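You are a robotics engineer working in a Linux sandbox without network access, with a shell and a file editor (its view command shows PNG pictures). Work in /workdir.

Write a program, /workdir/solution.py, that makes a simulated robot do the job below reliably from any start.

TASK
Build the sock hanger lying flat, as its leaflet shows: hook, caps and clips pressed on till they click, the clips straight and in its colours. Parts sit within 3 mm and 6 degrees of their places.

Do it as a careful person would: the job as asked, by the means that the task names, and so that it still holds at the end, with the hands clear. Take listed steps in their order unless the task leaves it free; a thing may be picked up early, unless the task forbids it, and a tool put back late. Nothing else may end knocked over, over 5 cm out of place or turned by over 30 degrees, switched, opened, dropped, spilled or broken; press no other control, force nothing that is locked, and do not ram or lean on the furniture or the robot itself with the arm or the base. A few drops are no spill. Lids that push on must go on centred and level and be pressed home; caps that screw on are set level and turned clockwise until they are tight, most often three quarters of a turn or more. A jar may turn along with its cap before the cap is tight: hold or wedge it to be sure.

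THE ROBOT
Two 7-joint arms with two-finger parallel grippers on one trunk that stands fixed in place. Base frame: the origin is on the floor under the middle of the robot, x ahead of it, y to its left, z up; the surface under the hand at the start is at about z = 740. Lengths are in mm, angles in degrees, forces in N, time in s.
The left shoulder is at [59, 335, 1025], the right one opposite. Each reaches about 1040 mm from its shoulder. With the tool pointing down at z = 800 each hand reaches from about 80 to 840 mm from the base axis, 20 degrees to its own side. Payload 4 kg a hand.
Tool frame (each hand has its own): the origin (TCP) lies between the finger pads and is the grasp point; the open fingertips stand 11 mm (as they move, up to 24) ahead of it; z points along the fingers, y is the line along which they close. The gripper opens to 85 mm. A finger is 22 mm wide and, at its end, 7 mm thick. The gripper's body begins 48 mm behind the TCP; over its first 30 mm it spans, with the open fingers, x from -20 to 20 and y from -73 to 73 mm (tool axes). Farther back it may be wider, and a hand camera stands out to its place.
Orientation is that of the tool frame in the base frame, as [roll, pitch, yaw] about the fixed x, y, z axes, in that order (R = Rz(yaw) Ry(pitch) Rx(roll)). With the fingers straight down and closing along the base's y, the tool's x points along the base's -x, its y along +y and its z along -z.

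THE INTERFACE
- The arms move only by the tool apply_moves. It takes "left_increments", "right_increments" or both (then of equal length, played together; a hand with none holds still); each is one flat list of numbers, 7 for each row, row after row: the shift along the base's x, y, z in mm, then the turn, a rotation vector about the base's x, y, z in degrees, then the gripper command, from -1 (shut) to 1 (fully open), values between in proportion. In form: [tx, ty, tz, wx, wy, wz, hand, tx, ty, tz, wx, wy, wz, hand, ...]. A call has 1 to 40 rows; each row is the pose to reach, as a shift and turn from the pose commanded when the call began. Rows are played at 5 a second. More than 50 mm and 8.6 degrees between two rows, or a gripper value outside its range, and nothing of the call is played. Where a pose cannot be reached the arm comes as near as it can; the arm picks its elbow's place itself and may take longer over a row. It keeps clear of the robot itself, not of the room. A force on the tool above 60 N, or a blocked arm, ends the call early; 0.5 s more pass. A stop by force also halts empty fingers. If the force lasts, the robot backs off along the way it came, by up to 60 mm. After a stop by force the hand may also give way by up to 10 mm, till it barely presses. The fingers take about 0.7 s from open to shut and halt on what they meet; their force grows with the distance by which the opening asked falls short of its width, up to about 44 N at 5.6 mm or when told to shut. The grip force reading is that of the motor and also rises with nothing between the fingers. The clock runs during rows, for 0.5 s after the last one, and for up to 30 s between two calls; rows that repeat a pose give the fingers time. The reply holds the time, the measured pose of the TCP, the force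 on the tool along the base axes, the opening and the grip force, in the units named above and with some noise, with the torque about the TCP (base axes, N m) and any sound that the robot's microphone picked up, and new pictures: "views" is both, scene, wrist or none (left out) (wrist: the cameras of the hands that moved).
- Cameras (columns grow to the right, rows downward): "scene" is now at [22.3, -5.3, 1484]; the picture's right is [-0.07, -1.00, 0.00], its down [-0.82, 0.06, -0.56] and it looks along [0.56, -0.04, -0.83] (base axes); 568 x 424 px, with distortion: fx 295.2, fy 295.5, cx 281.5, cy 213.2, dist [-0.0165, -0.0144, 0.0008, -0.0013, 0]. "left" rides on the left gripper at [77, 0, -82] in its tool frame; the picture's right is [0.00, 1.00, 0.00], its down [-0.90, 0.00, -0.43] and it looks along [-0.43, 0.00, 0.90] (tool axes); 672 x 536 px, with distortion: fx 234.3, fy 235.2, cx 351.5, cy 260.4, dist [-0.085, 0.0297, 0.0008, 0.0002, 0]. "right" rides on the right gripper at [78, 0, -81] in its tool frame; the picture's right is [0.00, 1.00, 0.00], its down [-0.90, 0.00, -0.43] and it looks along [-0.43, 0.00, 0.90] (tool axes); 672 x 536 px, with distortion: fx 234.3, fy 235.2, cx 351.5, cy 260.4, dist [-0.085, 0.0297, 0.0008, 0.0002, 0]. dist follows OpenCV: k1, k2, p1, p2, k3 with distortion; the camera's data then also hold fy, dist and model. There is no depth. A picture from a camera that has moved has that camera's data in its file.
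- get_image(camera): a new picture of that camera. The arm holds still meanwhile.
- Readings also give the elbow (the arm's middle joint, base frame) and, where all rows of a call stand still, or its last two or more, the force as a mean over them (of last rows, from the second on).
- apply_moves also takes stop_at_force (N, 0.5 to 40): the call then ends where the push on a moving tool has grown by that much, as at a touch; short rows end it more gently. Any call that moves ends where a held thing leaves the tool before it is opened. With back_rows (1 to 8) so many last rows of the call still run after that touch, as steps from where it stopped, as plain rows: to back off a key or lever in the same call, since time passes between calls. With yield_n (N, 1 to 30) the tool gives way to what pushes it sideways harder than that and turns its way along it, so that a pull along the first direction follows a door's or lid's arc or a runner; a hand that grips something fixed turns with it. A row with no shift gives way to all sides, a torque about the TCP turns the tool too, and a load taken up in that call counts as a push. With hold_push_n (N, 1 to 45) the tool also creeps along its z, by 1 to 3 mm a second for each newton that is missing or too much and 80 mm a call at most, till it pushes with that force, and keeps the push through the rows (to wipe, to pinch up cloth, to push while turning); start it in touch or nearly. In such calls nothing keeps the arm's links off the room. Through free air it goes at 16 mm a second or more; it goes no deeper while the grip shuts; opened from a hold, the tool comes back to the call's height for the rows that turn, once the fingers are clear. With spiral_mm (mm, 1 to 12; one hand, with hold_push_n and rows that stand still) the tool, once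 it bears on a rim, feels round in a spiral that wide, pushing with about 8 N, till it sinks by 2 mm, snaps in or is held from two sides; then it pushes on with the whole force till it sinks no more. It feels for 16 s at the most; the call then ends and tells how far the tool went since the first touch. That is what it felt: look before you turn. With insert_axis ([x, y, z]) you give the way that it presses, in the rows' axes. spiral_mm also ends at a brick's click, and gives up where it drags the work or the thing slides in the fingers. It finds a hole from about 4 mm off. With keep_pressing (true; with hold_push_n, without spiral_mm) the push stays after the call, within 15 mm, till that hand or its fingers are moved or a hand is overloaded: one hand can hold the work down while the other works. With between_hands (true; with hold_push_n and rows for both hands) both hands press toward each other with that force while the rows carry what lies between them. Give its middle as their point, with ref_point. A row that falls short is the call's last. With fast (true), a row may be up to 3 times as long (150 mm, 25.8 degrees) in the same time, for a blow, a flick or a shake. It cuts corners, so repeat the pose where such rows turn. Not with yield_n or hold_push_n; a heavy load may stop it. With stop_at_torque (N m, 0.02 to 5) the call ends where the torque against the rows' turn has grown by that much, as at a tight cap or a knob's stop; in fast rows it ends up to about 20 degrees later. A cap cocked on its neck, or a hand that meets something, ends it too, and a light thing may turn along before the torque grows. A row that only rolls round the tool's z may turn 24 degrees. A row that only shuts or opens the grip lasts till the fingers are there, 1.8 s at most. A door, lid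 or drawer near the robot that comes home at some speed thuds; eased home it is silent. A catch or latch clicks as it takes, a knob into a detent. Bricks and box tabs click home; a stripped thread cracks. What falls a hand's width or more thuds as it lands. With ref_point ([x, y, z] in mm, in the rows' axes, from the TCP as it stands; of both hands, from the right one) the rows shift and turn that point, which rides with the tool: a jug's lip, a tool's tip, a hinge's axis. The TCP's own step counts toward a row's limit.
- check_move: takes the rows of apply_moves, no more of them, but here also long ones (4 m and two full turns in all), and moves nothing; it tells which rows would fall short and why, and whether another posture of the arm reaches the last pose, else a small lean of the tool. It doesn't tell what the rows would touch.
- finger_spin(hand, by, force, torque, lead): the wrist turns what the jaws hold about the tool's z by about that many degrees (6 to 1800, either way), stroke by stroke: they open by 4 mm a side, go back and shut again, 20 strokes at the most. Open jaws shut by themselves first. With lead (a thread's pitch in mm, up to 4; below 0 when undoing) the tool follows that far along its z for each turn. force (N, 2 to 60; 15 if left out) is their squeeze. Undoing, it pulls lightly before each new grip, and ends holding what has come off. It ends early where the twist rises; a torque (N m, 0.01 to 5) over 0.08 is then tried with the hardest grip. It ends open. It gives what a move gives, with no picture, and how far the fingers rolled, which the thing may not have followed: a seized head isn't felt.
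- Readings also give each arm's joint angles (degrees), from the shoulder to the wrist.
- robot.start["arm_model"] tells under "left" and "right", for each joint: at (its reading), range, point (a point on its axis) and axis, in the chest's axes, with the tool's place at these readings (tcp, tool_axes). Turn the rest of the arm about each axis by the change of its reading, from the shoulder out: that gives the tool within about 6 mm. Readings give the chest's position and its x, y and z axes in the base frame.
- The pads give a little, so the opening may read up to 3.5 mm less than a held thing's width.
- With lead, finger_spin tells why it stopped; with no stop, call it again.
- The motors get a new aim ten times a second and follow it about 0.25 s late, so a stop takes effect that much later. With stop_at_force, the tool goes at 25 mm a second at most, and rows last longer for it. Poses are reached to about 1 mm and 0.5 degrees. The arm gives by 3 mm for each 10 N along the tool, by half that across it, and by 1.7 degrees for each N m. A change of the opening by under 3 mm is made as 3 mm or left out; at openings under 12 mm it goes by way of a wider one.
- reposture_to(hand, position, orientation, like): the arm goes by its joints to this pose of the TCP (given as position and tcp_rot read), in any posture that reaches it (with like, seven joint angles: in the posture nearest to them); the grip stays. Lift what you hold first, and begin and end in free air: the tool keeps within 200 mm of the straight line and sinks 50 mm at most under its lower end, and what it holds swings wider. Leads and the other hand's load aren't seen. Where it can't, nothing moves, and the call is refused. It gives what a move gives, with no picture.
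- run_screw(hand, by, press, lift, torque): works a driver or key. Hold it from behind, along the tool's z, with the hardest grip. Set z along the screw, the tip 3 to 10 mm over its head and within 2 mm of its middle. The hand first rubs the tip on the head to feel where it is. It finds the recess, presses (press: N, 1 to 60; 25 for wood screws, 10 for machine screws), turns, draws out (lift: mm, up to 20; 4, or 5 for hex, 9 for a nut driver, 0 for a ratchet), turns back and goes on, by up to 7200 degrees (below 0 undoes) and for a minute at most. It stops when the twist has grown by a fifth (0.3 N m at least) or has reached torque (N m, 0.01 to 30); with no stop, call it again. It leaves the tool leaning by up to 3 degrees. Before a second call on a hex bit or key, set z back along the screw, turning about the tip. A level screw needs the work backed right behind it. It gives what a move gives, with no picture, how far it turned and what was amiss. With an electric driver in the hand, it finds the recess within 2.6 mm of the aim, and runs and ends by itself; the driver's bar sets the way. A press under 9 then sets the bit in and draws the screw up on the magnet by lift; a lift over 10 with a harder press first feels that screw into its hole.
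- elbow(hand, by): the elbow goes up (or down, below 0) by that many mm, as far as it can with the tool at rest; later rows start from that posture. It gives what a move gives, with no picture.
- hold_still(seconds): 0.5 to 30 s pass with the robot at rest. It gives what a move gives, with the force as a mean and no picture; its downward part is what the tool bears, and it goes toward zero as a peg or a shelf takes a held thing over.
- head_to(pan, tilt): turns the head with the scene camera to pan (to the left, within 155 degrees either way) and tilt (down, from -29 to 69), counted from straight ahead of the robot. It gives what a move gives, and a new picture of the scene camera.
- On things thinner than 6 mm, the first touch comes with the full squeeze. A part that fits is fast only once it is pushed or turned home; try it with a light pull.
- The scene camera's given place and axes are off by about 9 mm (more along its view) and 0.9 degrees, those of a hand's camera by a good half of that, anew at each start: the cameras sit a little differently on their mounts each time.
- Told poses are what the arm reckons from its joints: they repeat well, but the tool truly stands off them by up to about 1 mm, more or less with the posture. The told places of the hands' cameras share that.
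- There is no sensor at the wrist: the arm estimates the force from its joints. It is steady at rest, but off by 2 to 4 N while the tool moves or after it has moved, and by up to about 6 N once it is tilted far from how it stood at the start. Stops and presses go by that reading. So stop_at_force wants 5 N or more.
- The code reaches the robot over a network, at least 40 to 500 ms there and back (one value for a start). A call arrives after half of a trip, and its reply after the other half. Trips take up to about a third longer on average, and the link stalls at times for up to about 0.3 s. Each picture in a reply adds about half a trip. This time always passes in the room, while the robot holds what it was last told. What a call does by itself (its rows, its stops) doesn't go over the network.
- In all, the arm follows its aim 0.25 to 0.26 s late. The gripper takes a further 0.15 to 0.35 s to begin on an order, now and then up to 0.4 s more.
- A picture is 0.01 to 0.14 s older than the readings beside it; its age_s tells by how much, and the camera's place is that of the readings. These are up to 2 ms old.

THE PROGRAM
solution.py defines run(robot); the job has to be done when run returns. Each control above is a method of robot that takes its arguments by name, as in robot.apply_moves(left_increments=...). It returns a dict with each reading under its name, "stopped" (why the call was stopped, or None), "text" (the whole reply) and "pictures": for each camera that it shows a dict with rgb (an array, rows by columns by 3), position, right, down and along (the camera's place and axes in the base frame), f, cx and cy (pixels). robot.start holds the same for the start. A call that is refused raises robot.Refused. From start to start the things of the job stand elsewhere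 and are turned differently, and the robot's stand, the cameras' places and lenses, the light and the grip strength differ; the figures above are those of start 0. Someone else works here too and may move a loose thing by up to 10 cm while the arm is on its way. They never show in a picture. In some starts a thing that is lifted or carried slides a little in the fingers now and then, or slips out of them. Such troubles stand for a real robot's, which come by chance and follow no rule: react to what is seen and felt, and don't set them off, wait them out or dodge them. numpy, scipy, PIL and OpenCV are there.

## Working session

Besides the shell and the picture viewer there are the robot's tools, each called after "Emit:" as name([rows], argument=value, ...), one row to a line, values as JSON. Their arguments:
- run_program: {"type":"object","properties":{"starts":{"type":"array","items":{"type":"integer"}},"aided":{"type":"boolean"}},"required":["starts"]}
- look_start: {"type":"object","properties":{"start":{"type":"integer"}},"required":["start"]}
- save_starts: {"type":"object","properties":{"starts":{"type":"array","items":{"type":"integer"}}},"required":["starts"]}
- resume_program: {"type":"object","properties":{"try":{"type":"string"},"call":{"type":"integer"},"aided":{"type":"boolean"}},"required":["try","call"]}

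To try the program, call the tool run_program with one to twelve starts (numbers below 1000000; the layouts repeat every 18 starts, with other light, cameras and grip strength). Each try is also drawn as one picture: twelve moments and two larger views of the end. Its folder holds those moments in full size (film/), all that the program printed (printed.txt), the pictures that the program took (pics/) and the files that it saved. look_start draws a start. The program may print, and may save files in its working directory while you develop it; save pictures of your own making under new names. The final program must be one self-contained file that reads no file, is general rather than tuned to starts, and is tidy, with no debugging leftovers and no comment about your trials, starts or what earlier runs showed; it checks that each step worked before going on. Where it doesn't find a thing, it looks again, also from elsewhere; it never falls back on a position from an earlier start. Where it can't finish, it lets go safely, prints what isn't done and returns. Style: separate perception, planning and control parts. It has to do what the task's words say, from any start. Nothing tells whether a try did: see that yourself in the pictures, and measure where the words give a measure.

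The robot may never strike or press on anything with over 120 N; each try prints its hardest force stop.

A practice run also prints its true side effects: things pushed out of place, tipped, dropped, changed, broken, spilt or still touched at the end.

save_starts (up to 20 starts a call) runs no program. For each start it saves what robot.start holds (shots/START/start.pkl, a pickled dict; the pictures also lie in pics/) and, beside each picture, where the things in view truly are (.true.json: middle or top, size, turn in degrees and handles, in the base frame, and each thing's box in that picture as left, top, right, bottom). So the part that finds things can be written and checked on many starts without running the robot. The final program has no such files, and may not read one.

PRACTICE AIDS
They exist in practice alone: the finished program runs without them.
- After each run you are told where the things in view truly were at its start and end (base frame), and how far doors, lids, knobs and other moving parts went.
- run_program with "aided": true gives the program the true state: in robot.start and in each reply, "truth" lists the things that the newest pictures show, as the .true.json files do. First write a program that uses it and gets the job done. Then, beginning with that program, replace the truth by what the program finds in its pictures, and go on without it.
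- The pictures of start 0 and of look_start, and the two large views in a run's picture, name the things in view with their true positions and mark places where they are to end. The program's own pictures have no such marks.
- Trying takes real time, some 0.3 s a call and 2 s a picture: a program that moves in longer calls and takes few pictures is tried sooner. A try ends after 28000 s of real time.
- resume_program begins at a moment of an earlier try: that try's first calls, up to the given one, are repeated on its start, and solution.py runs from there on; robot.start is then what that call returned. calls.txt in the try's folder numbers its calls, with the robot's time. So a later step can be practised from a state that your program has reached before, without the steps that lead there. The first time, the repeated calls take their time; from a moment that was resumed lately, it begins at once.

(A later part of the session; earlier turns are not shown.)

```bash
cd /workdir && cat src/30_scene.py src/70_job.py
```

```text
# ======================================================================================
# Perception: what is known of the scene
# ======================================================================================

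class Scene:
    """Where the board, the leaflet, the loose parts and the growing hanger are."""

    def __init__(self, board, rim, frame):
        self.board, self.rim, self.leaflet = board, rim, None
        self.frame, self.bar = Part('frame', 'white', frame), None
        self.loose, self.steps = [self.frame], []
        self.fresh = []  # the loose parts that the last picture showed closely
        self.passed_on = None  # the part that was laid down last

    @property
    def level(self):
        return self.board[2, 3]

    @property
    def slots(self):
        return [slot for step in self.steps for slot in step]

    def missing(self, kind):
        return [slot for slot in self.slots if slot.kind == kind and not slot.filled]

    def lacks(self, kind, colour=None):
        return not self.steps or any(colour in (None, slot.colour) for slot in self.missing(kind))

    def next_slots(self):
        """The empty slots of the first step that isn't finished."""
        return next((empty for step in self.steps if (empty := [slot for slot in step if not slot.filled])), [])

    @property
    def linked(self):
        return len(self.missing('link')) < len(END_PINS)

    def slot_of(self, kind):
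        return next(slot for slot in self.slots if slot.kind == kind)

    def rail(self, kind):
        return {'frame': self.frame, 'bar': self.bar}.get(kind)

    @property
    def rails(self):
        """The frame and the bar, once they have been put in their places."""
        return [self.rail(slot.kind) for slot in self.slots if slot.kind in FACES and slot.filled]

    def place(self, slot):
        return (self.board if slot.base == 'board' else self.rail(slot.base).pose) @ slot.seat

    def offset(self, rail):
        """How the frame or the bar lies in the axes of its place."""
        return inverse(self.place(self.slot_of(rail.kind))) @ rail.pose

    def askew(self, slot):
        """By how much a mounted part has swung about its pin. A link shows it by where the bar is."""
        if slot.kind != 'link' or not slot.filled:
            return slot.askew
        x, y, _ = apply(inverse(self.frame.pose) @ self.bar.pose, [0, slot.seat[1, 3], 0])
        return np.degrees(np.arctan2(slot.seat[1, 3] - y, -x))

    def swung(self, slot):
        """The pose in which a slot's part really lies."""
        pin = [RAIL_SPACING / 2 if slot.kind == 'link' else 0, 0, 0]
        return self.place(slot) @ turned_about(np.eye(4), pin, self.askew(slot) * UP)

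    def built(self):
        return [self.rail(slot.kind) or Part(slot.kind, slot.colour, self.swung(slot), slot=slot)
                for slot in self.slots if slot.filled]

    def planned(self, site=None):
        """The parts of the finished hanger: where it is being built, or with its frame at another site."""
        poses, parts = {'board': self.board}, []
        if site is None and self.slot_of('frame').filled:
            site = self.frame.pose
        for slot in self.slots:
            poses[slot.kind] = site if slot.kind == 'frame' and site is not None else poses[slot.base] @ slot.seat
            parts.append(Part(slot.kind, slot.colour, poses[slot.kind]))
        return parts

    def relief(self, parts):
        return Relief(self.board, self.rim, parts)

    def others(self, part):
        return self.built() + [other for other in self.loose if other is not part]

    def obstacles(self, part, more=()):
        """The relief among which a part is handled; what sits on the frame goes along with that."""
        riders = [] if part is self.frame else self.built()
        return self.relief([*riders, *more, *(other for other in self.loose if other is not part)])

    def fill(self, slot, part):
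        slot.filled = True
        if slot.kind == 'bar':
            self.bar = part
        if part in self.loose:
            self.loose.remove(part)

    def loosen(self, rail):
        """Counts the frame or the bar among the loose parts again."""
        self.slot_of(rail.kind).filled, self.bar = False, None if rail is self.bar else self.bar
        self.loose.append(rail)

    def take(self, part):
        self.loose.remove(part)
        self.fresh = []
        part.handled, part.misses, part.tried, part.slot, part.presses = part.handled + 1, 0, (), None, 0

    def observe(self, view, focus, radius, held=None):
        """Brings the loose parts around a point up to date."""
        def wanted(points):
            return np.linalg.norm((points - focus)[..., :2], axis=-1) < radius

        known = self.built() + ([held] if held else [])
        relief, found = self.relief(self.built()), []
        hidden = grown(view.mask(LEAFLET_STAND, self.leaflet), 6)
        for kind, colour in [('clip', colour) for colour in CLIP_COLOURS] + [('bar', 'teal')]:
            if self.lacks(kind, colour):
                alike = [part for part in known if part.colour == colour]
                found += find_by_colour(view, relief, colour, wanted, hidden | view.silhouette(alike))
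        outside = [part for part in self.loose if not wanted(part.middle)]
        hidden |= view.silhouette([*known, *found, *outside, self.frame])
        for kind, find in (('link', find_links), ('cap', find_caps)):
            if self.lacks(kind):
                found += find(view, relief, wanted, hidden)
                hidden |= view.silhouette(found)
        for slot in self.next_slots():
            if slot.kind not in FACES and not held and wanted(place_of(self.place(slot))):
                found = self.with_threaded(view, slot, found)
        self.merge(view, focus, [part for part in found if view.share(part) > 0.8])

    def with_threaded(self, view, slot, found):
        """The parts found, amended if one sits loosely on a slot's pin: it would seem to lie on top of that."""
        place = self.place(slot)
        near = [part for part in found if part.kind == slot.kind and distance(part.pose, place) < 14]
        likely = is_capped(view, place) if slot.kind == 'cap' else any(
            part.colour == slot.colour and (part.rest == 0 or part.kind == 'link') for part in near)
        error = self.seat_error(view, slot) if likely else None
        if error is None or np.hypot(*error[:2, 3]) > 3:
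            return found
        return [part for part in found if part not in near] + [Part(slot.kind, slot.colour, place @ error, slot=slot)]

    def merge(self, view, focus, found):
        self.fresh = []
        for old in [part for part in self.loose if part is not self.frame]:
            near = [new for new in found if new.name == old.name and np.linalg.norm(new.middle - old.middle) < 30]
            close = np.linalg.norm((old.middle - focus)[:2]) < 50
            if near:
                new = min(near, key=lambda new: np.linalg.norm(new.middle - old.middle))
                found.remove(new)
                laid_on_side = old.kind == 'cap' and old.handled and old.rest == new.rest == 1
                if laid_on_side and abs(wrap(new.yaw - old.yaw)) > 90:  # its two ends look alike from the side
                    new.pose = turned_about(new.pose, new.middle, 180 * UP)
                old.pose, old.rest, old.score, old.slot = new.pose, new.rest, new.score, new.slot
                self.fresh += [old] * bool(close)
            elif close and view.share(old) > 0.8:
                self.loose.remove(old)
        self.loose += found

    def track(self, view, rail, held=None):
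        """Follows the frame or the bar as it shifts a little. Returns how well it was seen."""
        load = view.silhouette([held] if held else [], 3)
        hidden = load | view.silhouette([part for part in self.others(rail) if part is not rail], 3)
        targets = [(view, FACES[rail.kind], FACE_COLOURS[rail.kind], hidden)]
        linked = [slot.seat[1, 3] for slot in self.slots if slot.kind == 'link' and slot.filled]
        for slot in self.slots:
            if slot.kind == 'cap' and slot.base == rail.kind and slot.seat[1, 3] in linked:
                shape, colour = (SHAPES['cap'], 'black') if slot.filled else (BARE_PIN, rail.colour)
                targets.append((view, [apply(slot.seat, solid) for solid in shape], colour, load))
        below = apply(inverse(rail.pose), place_of(view.pose))[1]
        pose, found = fit(targets, rail.pose, rail.pose @ shift(0, below), [3, 3, 1, 0, 0, 1.5], [8, 5, 3, 2, 2])
        if found > 0.5:
            rail.pose = at_height(pose, self.level)
            self.draw_along(self.bar if rail is self.frame else self.frame)
        return found

    def draw_along(self, rail):
        """Keeps the frame or the bar as far from the other as the links do."""
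        if not self.lacks('link'):
            stretch = distance(self.frame.pose, self.bar.pose) - RAIL_SPACING
            rail.pose = rail.pose @ shift((stretch - np.clip(stretch, -2, 2)) * (1 if rail is self.bar else -1))

    def work_lies_still(self, view, held=None):
        """Whether the frame and the bar lie about where they did, as far as a view shows them."""
        return all([self.track(view, rail, held) > 0.7 for rail in self.rails if view.share(rail) > 0.3])

    def seat_error(self, view, slot):
        """How a mounted part lies in the axes of its place, or None if it isn't seen there."""
        place, swivels = self.place(slot), slot.kind in ('hook', 'clip')
        spread, best, error = [1.5, 1.5, 0, 0, 0, 0 if slot.kind == 'cap' else 6], 0.4, None
        for angle in sorted(range(-63, 64, 9), key=abs) if swivels else (0,):
            start = self.swung(slot) @ turn(z=angle)
            pose, found = fit([(view, SHAPES[slot.kind], slot.colour, None)], start, start, spread, [8, 5, 3, 2, 2])
            if found > best and (angle == 0 or distance(pose, place) < 3):
                best, error = found + 0.05, inverse(place) @ pose
            if best > 0.7:
                break
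        if swivels and error is not None:
            slot.askew = heading(error)
        return error

    def lies_on_pins(self, view, slot, error):
        """Whether a link lies in its place, with the bar's pin standing up through its eye."""
        if error is None or np.hypot(*error[:2, 3]) > 3.5 or abs(heading(error)) > 4:
            return False
        pin = apply(self.place(slot) @ error, [[[-RAIL_SPACING / 2, 0, z] for z in range(7, 13)]])
        return sample(view.matte('teal'), view.pixels(pin)).mean() > 0.5

    def locate_work(self, view):
        """Finds the frame and the bar anew in a view from high up. Returns whether they were found."""
        if self.track(view, self.frame) < 0.7:
            pose = find_rail([view], self.board, 'frame', 'white')
            if pose is None:
                return False
            self.frame.pose = pose
        if self.bar and self.track(view, self.bar) < 0.7:
            if not self.linked:
                self.loosen(self.bar)
            else:
                pose = find_rail([view], self.board, 'bar', 'teal', heading(self.frame.pose) + np.arange(-30, 31, 2))
                self.bar.pose = self.bar.pose if pose is None else pose
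        return all(self.track(view, rail) > 0.6 for rail in (self.frame, self.bar) if rail)


# ======================================================================================
# Control: the job
# ======================================================================================

MOST_TROUBLES, MOST_STEPS, MOST_INSPECTIONS = 25, 250, 6
BUILDING_SLACK = 4.0  # till the hanger is complete, its links may lie so many times more askew


class Builder:
    """Looks, plans and acts, one part at a time, till the hanger is built."""

    def __init__(self, robot, arms, scout):
        self.refusal, self.arms, self.scout, self.scene = robot.Refused, arms, scout, scout.scene
        self.planner = Planner(self.scene, {arm.side: arm.reach for arm in arms})
        self.handler = Handler(arms, self.scene)
        self.part = None  # the one being dealt with
        self.errors, self.inspections = None, 0  # how the parts of the built hanger lay when last seen

    def search(self, slots):
        names = {f'{slot.colour} {slot.kind}' for slot in slots}
        known = [part for part in self.scene.loose if part.name in names]
        for part in known:
            part.failures, part.misses = part.failures + 1, 0
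        if not self.scout.search([part.middle for part in known],
                                 lambda: self.planner.next_plan(slots, self.arms.working.side)):
            raise Trouble(f'no {" or ".join(sorted(names))} can be found and taken')

    def advance(self, slots):
        """Takes one step toward filling the slots."""
        scene, planner = self.scene, self.planner
        for part in scene.loose:
            if part.kind == slots[0].kind and part.kind in FACES and planner.in_place(part):
                self.part = part
                return scene.fill(slots[0], part) if part in scene.fresh else self.scout.look_at(part, part.yaw + 90)
        plan = planner.next_plan(slots, self.arms.working.side)
        if plan is None:
            return self.search(slots)
        if isinstance(plan, Removal):
            return self.move_work()
        link = planner.link_to_turn(BUILDING_SLACK)
        if link and isinstance(plan, Plan) and plan.slot:
            return self.square(link)
        self.part = plan.part
        if plan.side != self.arms.working.side or self.part not in scene.fresh:
            self.arms.use(plan.side)
            return self.scout.look_at(self.part, heading(plan.tool @ DOWN))
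        if isinstance(plan, Nudge):
            return self.handler.nudge(plan)
        self.handler.pick(plan.grasp)
        return self.handler.mount(plan.slot) if plan.slot else self.handler.lay_down(plan.target)

    def move_work(self):
        """Takes the hanger to its new site, if a fresh look shows that to be clear."""
        self.scout.review()
        self.scout.review_site(self.planner.site)
        plan = self.planner.make_room(both_sides(self.arms.working.side))
        if isinstance(plan, Removal):
            self.planner.site = None
            self.arms.use(plan.side)
            self.handler.move_work(plan)
            self.scout.review()

    def square(self, link):
        self.handler.straighten(link)
        self.scout.review()

    def touch_up(self):
        """Inspects the built hanger and squares it if need be. Returns whether nothing more is to be done."""
        self.errors = self.scout.inspect()
        link = self.planner.link_to_turn(1 + 0.25 * self.inspections)
        self.inspections += 1
        if link is None or self.inspections >= MOST_INSPECTIONS:
            return True
        self.square(link)
        return False

    def recover(self, attempt):
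        """After trouble: lays down what is held, and looks again at all that may have changed."""
        scene, arm = self.scene, self.arms.working
        below = np.r_[arm.pose[:2, 3], scene.level]
        self.handler.free_hand()
        if attempt > 1:
            arm.go_upright(arm.reach.neutral)
        if attempt > 3:
            self.handler.set_down()
        if arm.grasp:
            self.handler.lay_down(self.planner.resting_place(arm.grasp, arm.side))
        self.scout.review()
        self.arms.use(arm.side)
        self.scout.look_around(below, 230, 170)
        scene.fresh = []

    def step(self):
        """Does the next thing. Returns whether the job is finished."""
        self.part = self.planner.part_to_press()
        if self.part:
            self.handler.press_home(self.part)
            return False
        for rail in self.planner.strayed_rails():
            self.scene.loosen(rail)
        slots = self.scene.next_slots()
        if not slots:
            return self.touch_up()
        self.advance(slots)
        return False

    def build(self):
        troubles, in_a_row = 0, 0
        for _ in range(MOST_STEPS):
            try:
                if in_a_row:
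                    self.recover(in_a_row)
                    in_a_row = 0
                if self.step():
                    return
            except (Trouble, self.refusal) as trouble:
                troubles, in_a_row = troubles + 1, in_a_row + 1
                print(f'Trouble: {trouble}')
                if troubles > MOST_TROUBLES:
                    raise Trouble('too much went wrong') from trouble
                if self.part:
                    self.part.failures += 1
                    self.part.doubted = bool(self.arms.working.grasp) or self.part.failures > 1
                    self.part = None
        raise Trouble('the job makes no headway')

    def undone(self):
        if self.scene.next_slots():
            return [slot.name for slot in self.scene.slots if not slot.filled]
        if self.errors is None:
            return ['the final check']
        return [f'the straight seat of {slot.name}' for slot, error in self.errors.items() if not sits_well(error)]


def run(robot):
    arms = Arms(robot)
    scout = Scout(arms)
    try:
        scout.explore()
    except (Trouble, robot.Refused) as trouble:
        print(f'Stopped: {trouble}\nNot done: the whole hanger')
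        return
    builder = Builder(robot, arms, scout)
    for stage in (builder.build, builder.handler.set_down, builder.handler.free_hand, arms.park):
        try:
            stage()
        except (Trouble, robot.Refused) as trouble:
            print(f'Stopped: {trouble}')
    undone = builder.undone()
    print('Not done: ' + ', '.join(undone) if undone else 'The sock hanger is built.')
```

```bash
cd /workdir && sed -n 1,290p src/44_plan.py
```

```text
# ======================================================================================
# Planning: grasps, and which part goes where next
# ======================================================================================

FINGER_THICKNESS = 7.0
FINGER = np.array([[x, y, -back] for x in np.linspace(-11, 11, 9)
                   for y, back in ((0, 0), (3.5, 0), (7.5, 0), (7.5, 9), (9, 18), (19, 31), (30, 45))])
BODY = np.array([[x, y, z] for x in (-20, 0, 20) for y, z in ((0, -47), (40, -47), (40, -24), (58, -55), (75, -85))]
                + [[x, y, z] for x, z in ((55, -82), (100, -66), (110, -90)) for y in (0, 24)], float)
CARRY_HEIGHT = 42.0  # of anything's lowest point above the board
RELEASE_GAP = 9.0  # by how much the fingers open to let go
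MOUNT_PITCHES = (12, 20, 4, -6, 28)
MOUNT_HOLDS = {  # how far along a part it is held for mounting, how high the fingertips are and how wide it is there
    'hook': (0.0, 7.3, 15.0), 'link': (0.0, 2.5, 12.0), 'cap': (0.0, 2.0, 16.0), 'clip': (-22.0, 2.7, 18.6)}
SQUARING_HOLDS = {'hook': (52.0, 4.0, 51.6), 'link': (0.0, 2.5, 12.0), 'clip': (-52.0, 4.0, 15.5)}
STATIONS = {  # where else it can be held, across its length
    'frame': [(0, -22), (0, 22)], 'bar': [(0, 0), (0, -46), (0, 46), (0, -93), (0, 93)], 'hook': [(0, 0), (52, 0)],
    'link': [(0, 0), (12, 0), (-12, 0)], 'clip': [(-24, 0), (-44, 0), (-58, 0)], 'cap': [(0, 0)]}
HOVERS = {  # where a held part waits beside its seat, so that the camera sees both: ahead and outward
    'hook': (-60, 0), 'link': (-40, 35), 'cap': (0, 25), 'clip': (-16, 0)}
HOVER_HEIGHT = 22.0
STRAIGHT = {'hook': 2.0, 'clip': 2.5, 'link': 0.75}  # a part that is more askew is straightened
MOST_SAG = {'hook': 7.0, 'link': 6.0, 'cap': 6.0, 'clip': 3.0}  # in the fingers, of a part that is to be mounted
MOST_NUDGES, MOST_TURNS, MOST_PRESSES = 5, 5, 2  # for each part
REMOVAL_HEIGHT = 80.0  # the hanger is lifted so high that what leans on it slips off
GRASP_PITCHES = (8, -4, 20, -16, 32, -28, 42)  # a leaning hand reaches farther
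GRASP_ROLLS = ((0, 2.0), (10, 1.0), (15, 1.0), (19, 1.0), (24, 1.0), (0, 0.3))  # each with the fingertips' clearance
GRASP_GAPS = ((13, 13), (8, 8), (5, 5), (3, 13), (13, 3), (3, 3))  # between a part and the fingers as they come down
SNUG_GAP = 6.0  # the least that they add up to


@lru_cache(maxsize=200)
def hand_points(width, opening, margin=0.0):
    """Points on the hand's underside while its fingers go from one opening to another."""
    half = np.vstack([FINGER * [1 + margin / 11, 1, 1] + [0, gap / 2, finger_reach(gap)]
                      for gap in np.linspace(width, opening + 2 * margin, 4)] + [BODY])
    return np.vstack([half, half * [1, -1, 1]])


def headroom(relief, tool, points):
    points = apply(tool, points)
    return float((points[:, 2] - relief.at(points)).min())


def fingers_on(point, pitch, width, yaw=0.0, roll=0.0):
    """The tool's pose with the pads on both sides of a point and their lowest corner at its height."""
    sense = 1.0 if pitch >= 0 else -1.0
    return (shift(*point) @ turn(z=yaw) @ turn(x=roll) @ shift(-sense * 11 * max(0.0, 1 - abs(pitch) / 45))
            @ tool_axes(0, pitch) @ shift(sense * 11, 0, -finger_reach(width)))


def mount_hold(kind, pitch):
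    """The tool's pose in the axes of a part that it is to mount."""
    along, height, width = MOUNT_HOLDS[kind]
    tool = fingers_on((along, 0, height), pitch, width)
    if kind == 'clip':  # as near to the eye as the rail lets the fingers come
        tool = shift(-RAIL_WIDTH / 2 - 1.7 - apply(tool, [11, 0, finger_reach(width)])[0]) @ tool
    return tool


def hover_pose(slot, place):
    ahead, outward = HOVERS[slot.kind]
    return place @ shift(ahead, outward * np.sign(slot.seat[1, 3]), HOVER_HEIGHT)


@dataclass
class Hold:
    """How the hand works on a mounted part, in the axes of its place."""
    tool: np.ndarray
    opening: float = 0.0
    point: np.ndarray = None  # where the fingertips bear


def pressing_holds(kind):
    """Holds in which the shut fingertips rest on a part, as near to its pin as they can without touching that."""
    if kind == 'cap':
        return [Hold(fingers_on((0, 0, 12), pitch, 0), point=12 * UP) for pitch in (0, 8, 16, 24)]
    sense, pitches = (1, (4, 10, 20, 30)) if kind == 'hook' else (-1, (-8, -2, 4))
    tools = [shift(sense * (5.8 + 4 * max(0.0, sense * np.tan(np.radians(pitch)))), 0, 14)
             @ tool_axes(0, pitch) @ shift(sense * 11, 0, -finger_reach(0)) for pitch in pitches]
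    return [Hold(tool, point=apply(tool, [-11 * np.sign(pitch), 0, finger_reach(0)]))
            for tool, pitch in zip(tools, pitches)]


def squaring_holds(kind):
    """Holds by which a mounted part can be turned about its pin."""
    along, height, width = SQUARING_HOLDS[kind]
    return [hold for gap in (14, 8) for pitch in MOUNT_PITCHES for hold in (
        Hold(fingers_on((along, 0, height), pitch, width), width + gap),
        Hold(mount_hold(kind, pitch), MOUNT_HOLDS[kind][2] + gap))]


def sits_well(error):
    """Whether a part lies within what the job allows."""
    return error is not None and np.hypot(*error[:2, 3]) < 3 and abs(heading(error)) < 6


def nearer_side(point):
    return 'left' if point[1] > 0 else 'right'


def both_sides(first):
    return sorted(SIDES, key=lambda side: side != first)


def first_of(plans):
    return next(filter(None, plans), None)


class PinSearch:
    """Where to try next for a pin that was missed: the likeliest place that no touch has ruled out."""
    STEP, SCATTER, CAPTURE = 0.1, 1.1, 0.9

    def __init__(self):
        self.offsets = TopView((0, 0, 0), (4, 4), self.STEP).points
        self.odds = np.exp(-np.linalg.norm(self.offsets, axis=2) / self.SCATTER)

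    def next_offset(self):
        odds = cv2.GaussianBlur(self.odds, (0, 0), 0.6 * self.CAPTURE / self.STEP)
        return self.offsets[np.unravel_index(np.argmax(odds), odds.shape)]

    def missed(self, offset):
        self.odds *= 0.02 + ramp(np.linalg.norm((self.offsets - offset)[..., :2], axis=2), self.CAPTURE, 0.6)


def alike_poses(part):
    """The poses in which a part would look as it does."""
    turns = range(0, 360, 360 if part.rest == 1 else {'cap': 30, 'link': 180}.get(part.kind, 360))
    axis = part.lean[:3, 2]
    return sorted((turned_about(part.pose, part.middle, axis * angle) for angle in turns),
                  key=lambda pose: abs(replace(part, pose=pose).yaw))


def squared(pose, point, across):
    """A part's pose after the jaws have turned its nearest axis onto the line along which they close."""
    cosines = across @ pose[:3, :3]
    nearest = np.argmax(np.abs(cosines))
    twist = np.cross(pose[:3, nearest] * np.sign(cosines[nearest]), across)
    return turned_about(pose, point, np.degrees(twist / np.sinc(np.arcsin(min(1.0, np.linalg.norm(twist))) / np.pi)))


@dataclass
class Handling:
    """How a part is held to be laid down again."""
    attitude: np.ndarray  # in which it is let go
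    rest: int  # in which it then lands
    stations: list
    leans: list  # the hand's yaw against the part, and its pitch
    height: float = -2.0  # of the fingertips above the part's underside, at least
    gap: float = RELEASE_GAP
    roll: float = 0.0  # of the hand, to either side
    clearance: float = 2.0  # under the fingertips

    def landing(self, kind, pose, level):
        """The pose in which a part comes to lie: it falls about its lowest corner."""
        foot = HULLS[kind][np.argmin(apply(pose, HULLS[kind])[:, 2])]
        flat = lying(kind, self.rest, 0, 0, heading(pose @ inverse(self.attitude)), level)
        return shift(*(apply(pose, foot) - apply(flat, foot))[:2]) @ flat


def either_way(pitches):
    return [(yaw, pitch) for pitch in pitches for yaw in (0, 180)]


def carrying(part):
    """Moves a part as it lies."""
    return Handling(RESTS[part.kind][part.rest], part.rest, STATIONS[part.kind], either_way(GRASP_PITCHES))


def rolling(axis, stations, height):
    """Rolls a long part off its side, as far as lets its edge meet the board just before the lower finger."""
    lean = np.degrees(np.arctan2(FINGER_THICKNESS, height)) + 3
    return Handling(turn(*lean * np.array(axis)), 0, stations, either_way((0, 14, -14)), height, gap=6.0)


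def toppling(rest):
    """Takes the hook by its top as it stands on its edge, and leans it so far that it falls the right way up."""
    attitude = turn(x=-45 * np.sign(RESTS['hook'][rest][2, 1])) @ RESTS['hook'][rest]
    return Handling(attitude, 0, [(54, 0), (60, 0), (48, 0)], either_way((0, 14, -14, 28)), 37.0, gap=6.0)


def upending(sense, station):
    """Swings a part that lies upside down over its eye, and stands it on that, leaning the right way."""
    leans = [(90 - 90 * sense, pitch) for pitch in (58, 50, 66)]
    return Handling(turn(y=65 * sense), 0, [station], leans, gap=2 * RELEASE_GAP)


TIPPINGS = {  # for each rest but the upright one
    ('cap', 1): Handling(turn(y=14), 0, STATIONS['cap'], [(0, -26), (180, 50)]),
    ('cap', 2): Handling(turn(y=104), 1, STATIONS['cap'], [(0, -26), (180, 50)]),
    ('bar', 1): rolling((0, 1, 0), STATIONS['bar'], 11.0),
    ('bar', 2): rolling((0, -1, 0), STATIONS['bar'], 11.0),
    ('bar', 3): replace(rolling((0, 1, 0), STATIONS['bar'][1:], 11.0), height=-2.0, roll=20, clearance=1.0),
    ('link', 1): rolling((1, 0, 0), STATIONS['link'], 8.5),
    ('clip', 1): rolling((1, 0, 0), [(-46, 0), (-54, 0)], 10.5),
    ('clip', 2): rolling((-1, 0, 0), [(-46, 0), (-54, 0)], 10.5),
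    ('clip', 3): upending(1, (-56, 0)),
    ('link', 2): upending(1, (-12, 0)),
    ('hook', 1): upending(-1, (52, 0)),
    ('hook', 2): toppling(2),
    ('hook', 3): toppling(3)}


def next_hold(part):
    """About how the hand will come for a part."""
    if part.rest == 0 and part.kind in MOUNT_HOLDS:
        return part.pose @ mount_hold(part.kind, MOUNT_PITCHES[0])
    handling = TIPPINGS[part.kind, part.rest] if part.rest else carrying(part)
    flip, pitch = handling.leans[0]
    point = apply(part.pose, [*handling.stations[0], MIDDLES[part.kind][2]])
    return fingers_on(point, pitch, 16, part.yaw + flip + (90 if part.kind in FACES else 0))


@dataclass
class Grasp:
    part: Part
    tool: np.ndarray
    grip: np.ndarray  # the part's pose in the tool frame once the jaws have shut
    width: float
    opening: float
    handling: Handling

    def holds(self, width):
        """Whether shut fingers that stand so wide apart have the part between them."""
        return width > max(3.0, self.width / 2 - 2)

    @property
    def sink(self):
        """How much higher the hand has to stay till its fingers are nearly shut, if one hangs lower."""
        return (self.opening - self.width - SNUG_GAP) / 2 * abs(self.tool[2, 1])


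@dataclass
class Plan:
    side: str
    grasp: Grasp
    slot: Slot = None  # where the part is mounted
    target: np.ndarray = None  # or else its pose when it is let go

    @property
    def part(self):
        return self.grasp.part

    @property
    def tool(self):
        return self.grasp.tool


@dataclass
class Nudge:
    """A plan to slide a part along under the shut fingertips."""
    side: str
    part: Part
    tool: np.ndarray
    stroke: np.ndarray


@dataclass
class Removal:
    """A plan to lift the capped hanger by its bar, and to set it down at another site."""
    side: str
    grasp: Grasp
    motion: np.ndarray


def mount_grasps(part, pitch, relief):
    """Grasps from which an upright part can go straight onto its pin."""
    width = MOUNT_HOLDS[part.kind][2]
    for pose in alike_poses(part):
        pose = lying(part.kind, 0, *part.middle[:2], heading(pose), part.middle[2] - MIDDLES[part.kind][2])
        tool = pose @ mount_hold(part.kind, pitch)
        for gap in (16, 10, SNUG_GAP):
            if headroom(relief, tool, hand_points(width, width + gap, 1.5)) > 1.2:
                yield Grasp(part, tool, inverse(tool) @ pose, width, width + gap, carrying(part))
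                break


def any_grasps(part, relief, handling):
    """All grasps by which a part can be handled so, the best first."""
    kind, rolls, rated = part.kind, {handling.roll, -handling.roll}, []
    for pose, (rank, station) in itertools.product(alike_poses(part), enumerate(handling.stations)):
        yaw = replace(part, pose=pose).yaw + (90 if kind in FACES else 0)
        axes = shift(*apply(pose, [*station, MIDDLES[kind][2]])) @ turn(z=yaw)
        points = apply(inverse(axes) @ pose, CLOUDS[kind])
        points = points[(np.abs(points[:, 0]) < 10) & (np.abs(points[:, 1]) < 28)]
        width = float(np.ptp(points[:, 1]))
        middle = apply(axes, [0, (points[:, 1].min() + points[:, 1].max()) / 2, 0])
        bottom, top = axes[2, 3] + points[:, 2].min(), axes[2, 3] + points[:, 2].max()
```

```bash
cd /workdir && sed -n 290,540p src/44_plan.py
```

```text
        bottom, top = axes[2, 3] + points[:, 2].min(), axes[2, 3] + points[:, 2].max()
        for (order, (flip, pitch)), lean in itertools.product(enumerate(handling.leans), rolls):
            centred = fingers_on((*middle[:2], 0), pitch, width, yaw + flip, lean)
            slant, held = abs(centred[2, 1]) / 2, squared(pose, middle, centred[:3, 1])
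            for left, right in GRASP_GAPS:
                tool = shift(*axes[:3, 1] * (left - right) / 2) @ centred
                room = min(headroom(relief, tool, hand_points(width, width + gap, 1.5)) + slant * (gap - SNUG_GAP)
                           for gap in (left + right, SNUG_GAP))
                height = max(handling.clearance - room, bottom + handling.height)
                if top - height < max(3.5, 2 + slant * width):
                    continue
                grasp = Grasp(part, shift(z=height) @ tool, inverse(shift(z=height) @ centred) @ held,
                              width, width + left + right, handling)
                drop = apply(let_go_at(grasp, handling.attitude, 0.0), HULLS[kind])[:, 2].min()
                if drop < 8:
                    rated.append((4 * max(0.0, 7 - top + height) + 15 / left + 15 / right + rank + order / 4 + drop
                                  + abs(wrap(yaw + flip)) / 90
                                  + sum(3 for other in part.tried if distance(tool, other) < 8), grasp))
    return [grasp for _, grasp in sorted(rated, key=lambda pair: pair[0])]


def lies_sideways(tool):
    """Whether one finger is under what the hand holds."""
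    return abs(tool[2, 1]) > 0.5


def let_go_at(grasp, pose, level):
    """A held part's pose, raised or lowered till it or the hand just meets a level.

    The fingers need room to open, unless one lies under the part: that one stays down, and only the other gives way.
    """
    tool = pose @ inverse(grasp.grip)
    gap, room = (0, 0) if lies_sideways(tool) else (grasp.handling.gap, 1)
    hand = apply(tool, hand_points(grasp.width, grasp.width + gap))
    return shift(z=level - min(apply(pose, HULLS[grasp.part.kind])[:, 2].min(), hand[:, 2].min() - room)) @ pose


class Planner:
    """Chooses the next part, the arm and the grasp, and where the part goes."""
    PLACE_TOLERANCE = {'frame': (12.0, 4.0), 'bar': (3.0, 0.8)}

    def __init__(self, scene, reaches):
        self.scene, self.reaches = scene, reaches
        self.site = None  # to which the frame is to go, with all that is on it

    def in_place(self, rail, slack=1.0):
        """Whether the frame or the bar lies well enough for the next step."""
        offset = self.scene.offset(rail)
        far, askew = slack * np.array(self.PLACE_TOLERANCE[rail.kind])
        return rail.rest == 0 and np.hypot(*offset[:2, 3]) < far and abs(heading(offset)) < askew

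    def strayed_rails(self):
        """The frame or the bar if it has left its place before a link holds them together."""
        return [rail for rail in self.scene.rails if not self.scene.linked and not self.in_place(rail, 2.5)]

    def part_to_press(self):
        """A part that sits on its pin but hasn't clicked, or None. One that won't click is taken off again."""
        return first_of(part for part in self.scene.loose
                        if part.slot and part.kind != 'link' and part.presses < MOST_PRESSES)

    def link_to_turn(self, slack):
        """The link by which the bar is to be brought square, or None. The one that has swung outward has more room."""
        scene = self.scene
        links = [slot for slot in scene.slots if slot.kind == 'link' and not scene.lacks('link')
                 and slot.turns < MOST_TURNS and abs(scene.askew(slot)) > slack * STRAIGHT['link']]
        return min(links, key=lambda slot: (slot.turns // 2, scene.askew(slot) * slot.seat[1, 3]), default=None)

    def resting_place(self, grasp, side):
        """Where to lay a held part down, out of the way if that can be."""
        for keep_free in ([] if grasp.part.kind in FACES else self.scene.planned(self.site), []):
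            target = self.free_spot(grasp, side, keep_free)
            if target is not None:
                return target
        raise Trouble(f'there is no room for the {grasp.part.name}')

    def loose_in_turn(self):
        return sorted(self.scene.loose, key=lambda part: (part.failures, part not in self.scene.fresh))

    def next_plan(self, slots, side):
        """What to do next toward filling the slots, or None if no part for them is known or can be taken."""
        scene, sides, loose = self.scene, both_sides(side), self.loose_in_turn()
        plan = self.make_room(sides)
        if plan:
            return plan
        pairs = [(part, slot) for part in loose for slot in slots if part.name == f'{slot.colour} {slot.kind}']
        for _, equals in itertools.groupby(pairs, key=lambda pair: pair[0].failures):
            equals = sorted(equals, key=lambda pair: (
                pair[0] not in scene.fresh, nearer_side(pair[0].middle) != side,
                np.linalg.norm(pair[0].middle - place_of(scene.place(pair[1])))))
            plan = (first_of(self.direct(part, slot, sides) for part, slot in equals)
                    or first_of(self.by_way_of_the_board(part, slot) for part, slot in equals))
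            if plan:
                return plan
        return first_of(self.nudge(part, sides) for part, _ in pairs)

    def make_room(self, sides):
        """A plan that clears the hanger's site, or else takes the hanger to a better one; None if there is no need."""
        scene, stuck = self.scene, []
        for _ in range(4):
            planned = scene.planned(self.site)
            zone = scene.relief(planned)
            intruders = [part for part in self.loose_in_turn() if self.intrudes(part, zone)]
            for part in intruders:
                plan = self.transfer(part, sides, planned) or self.nudge(part, sides)
                if plan:
                    return plan
            if scene.lacks('cap') or not intruders and self.site is None and self.is_backed(zone):
                return None
            if not intruders and self.site is not None and (plan := self.removal(sides)):
                return plan
            stuck += intruders
            self.site = self.better_site(stuck)
        self.site = None
        return None

    def intrudes(self, part, zone):
        """Whether a part lies where the hanger is to be, and isn't about to go into it."""
        awaited = part.kind in FACES or part is self.scene.passed_on and self.site is None
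        return not awaited and part.failures < 6 and zone.crowds(part)

    def is_backed(self, relief):
        """Whether the board lies under all the pins on which a clip is still to be pressed."""
        return all(relief.beyond_board(place_of(self.scene.place(slot))) < -8 for slot in self.scene.missing('clip'))

    def better_site(self, stuck):
        """A site on the board that is well away from the stuck parts, and from as many others as can be."""
        scene = self.scene
        middle = scene.place(scene.slot_of('frame'))
        work, zone = scene.relief(scene.built()), scene.relief(scene.planned(middle))
        stuck = stuck + list(filter(work.crowds, scene.loose))

        def cost(aside):
            back = middle @ shift(0, -aside) @ inverse(middle)
            gaps = {part: zone.space(apply(back @ part.pose, CLOUDS[part.kind][::5])).min() for part in scene.loose}
            return (abs(aside) + 60 * sum(gap < ROOM_ROUND_WORK for gap in gaps.values())
                    + 30 * sum(max(0, 3 * ROOM_ROUND_WORK - gaps[part]) for part in stuck))

        return middle @ shift(0, min(range(-260, 261, 20), key=cost))

    def removal(self, sides):
        scene = self.scene
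        motion = self.site @ inverse(scene.frame.pose)
        relief = scene.relief([part for part in scene.others(None) if part is not scene.bar])
        for grasp, side in itertools.product(any_grasps(scene.bar, relief, carrying(scene.bar))[:40], sides):
            if all(self.reaches[side].allows(tool, REMOVAL_HEIGHT) for tool in (grasp.tool, motion @ grasp.tool)):
                return Removal(side, grasp, motion)
        return None

    def direct(self, part, slot, sides):
        """A plan that takes a part straight to its slot."""
        scene, place = self.scene, self.scene.place(slot)
        relief = scene.obstacles(part)
        if part.rest or part.hemmed_in:
            return None
        if slot.kind in FACES:
            for grasp, side in itertools.product(any_grasps(part, relief, carrying(part))[:40], sides):
                target = let_go_at(grasp, place, scene.level)
                if self.reaches[side].allows(grasp.tool) and self.reaches[side].allows(target @ inverse(grasp.grip)):
                    return Plan(side, grasp, target=target)
            return None
        uncertain = part.kind == 'link' and not relief.bears(part)
        if slope(part.lean) > 3 or uncertain or part.doubted:
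            return None
        for pitches, side in itertools.product((MOUNT_PITCHES[:3], MOUNT_PITCHES[3:]), sides):
            reach = self.reaches[side]
            for pitch in pitches:
                hold = mount_hold(slot.kind, pitch)
                if reach.allows(place @ hold, 15) and reach.allows(hover_pose(slot, place) @ hold, 25):
                    for grasp in mount_grasps(part, pitch, relief):
                        if reach.allows(grasp.tool):
                            return Plan(side, grasp, slot)
        return None

    def by_way_of_the_board(self, part, slot):
        """A plan that lays a part down where and how it is easier to take for its slot."""
        place = self.scene.place(slot)
        next_side = nearer_side(place_of(place))
        keep_free = [] if slot.kind == 'bar' else [Part(slot.kind, slot.colour, place)]
        return self.transfer(part, both_sides(next_side), keep_free, next_side)

    def nudge(self, part, sides):
        """A plan that slides a part to where the fingers have more room."""
        relief, points = self.scene.obstacles(part), apply(part.pose, CLOUDS[part.kind])
        shifts = TopView((0, 0, 0), (24, 24), 4).points.reshape(-1, 3)
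        ways = points[::7] + np.array([0, 0.3, 0.6, 1.0])[:, None, None, None] * shifts[:, None]
        from_edge = relief.beyond_board(ways) * np.sign(relief.beyond_board(part.middle))
        spaces = np.clip(np.minimum(relief.space(ways), from_edge), 0, 14)
        blocked = (spaces[1:] == 0).mean(2).max(0) > (spaces[0] == 0).mean() + 0.03
        gains = (spaces[1:] - spaces[0]).mean((0, 2)) * ~blocked * relief.on_table(ways[-1]).all(1)
        if gains.max() < 1.5 or part.nudges >= MOST_NUDGES:
            return None
        stroke, yaw = shifts[np.argmax(gains)], part.yaw + (90 if part.kind in FACES else 0)
        stations = np.roll(STATIONS[part.kind], part.nudges + 1, 0)
        for station, (flip, pitch), side in itertools.product(stations, either_way((0, 12, 24, -12, 36)), sides):
            x, y, _ = apply(part.pose, [*station, MIDDLES[part.kind][2]])
            top = points[np.hypot(*(points[:, :2] - (x, y)).T) < 12, 2].max()
            tool = fingers_on((x, y, top), pitch, 0, yaw + flip)
            if all(headroom(relief, pose, hand_points(0, 0)) > -1 and self.reaches[side].allows(pose)
                   for pose in (tool, shift(*stroke) @ tool)):
                return Nudge(side, part, tool, stroke)
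        return None

    def transfer(self, part, sides, keep_free, next_side=None):
        if part.hemmed_in:
            return None
        relief = self.scene.obstacles(part)
        ways = [TIPPINGS[part.kind, part.rest]] if part.rest else []
        ways += [replace(carrying(part), roll=roll, clearance=clearance) for roll, clearance in GRASP_ROLLS]
        for handling in ways:
            grasps = any_grasps(part, relief, handling)
            for some, side in itertools.product((grasps[:12], grasps[12:]), sides):
                for grasp in itertools.islice((grasp for grasp in some if self.reaches[side].allows(grasp.tool)), 6):
                    target = self.free_spot(grasp, side, keep_free, next_side)
                    if target is not None:
                        return Plan(side, grasp, target=target)
        return None

    def free_spot(self, grasp, side, keep_free, next_side=None):
        """The pose in which to let a held part go on the board, well within the reach of the arm that takes it next."""
        scene, part, handling, options = self.scene, grasp.part, grasp.handling, []
        giver, taker = self.reaches[side], self.reaches[next_side or side]
        standing, reserved = scene.obstacles(part), scene.obstacles(part, keep_free)
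        spots = apply(scene.board, TopView((0, 0, 0), (156, 420), 12).points.reshape(-1, 3))
        spots = spots[reserved.space(spots) > 16]
        for yaw in heading(scene.board) + np.arange(-180, 180, 30):
            pose = let_go_at(grasp, turn(z=yaw) @ handling.attitude, 0.0)
            landed = replace(part, pose=handling.landing(part.kind, pose, 0.0), rest=handling.rest)
            pose, landed.pose = (shift(*-landed.middle[:2]) @ each for each in (pose, landed.pose))
            tool, again = pose @ inverse(grasp.grip), next_hold(landed)
            footprint = spots[:, None] + apply(landed.pose, CLOUDS[part.kind][::40])
            hand = apply(tool, hand_points(grasp.width, grasp.width + handling.gap))
            hand = spots[:, None] + np.vstack([hand[hand[:, 2] < 30][::3], place_of(tool)])
            space = np.minimum(reserved.space(footprint).min(1), standing.space(hand).min(1) + 7)
            wrists = spots + apply(tool, WRIST_IN_TOOL)
            cost = (4 * np.maximum(0, 26 - space) + 0.5 * giver.strain(wrists)
                    + taker.strain(spots + apply(again, WRIST_IN_TOOL))
                    + 0.15 * abs(yaw) + 0.04 * np.linalg.norm(spots - part.middle, axis=1))
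            usable = ((space > 12) & (standing.beyond_board(footprint).max(1) < -8)
                      & (giver.stretch(wrists) < Reach.LONGEST - 8))
            options += [(cost[i], shift(*spots[i]), pose, again)
                        for i in np.argsort(cost + 1e6 * ~usable)[[0, 8, 40, 120]] if usable[i]]
        options.sort(key=lambda option: option[0])
        for takers in ([taker], [giver], []):
            for _, spot, pose, again in options:
                if giver.allows(spot @ pose @ inverse(grasp.grip)) and all(arm.allows(spot @ again) for arm in takers):
                    return spot @ pose
        return None
```

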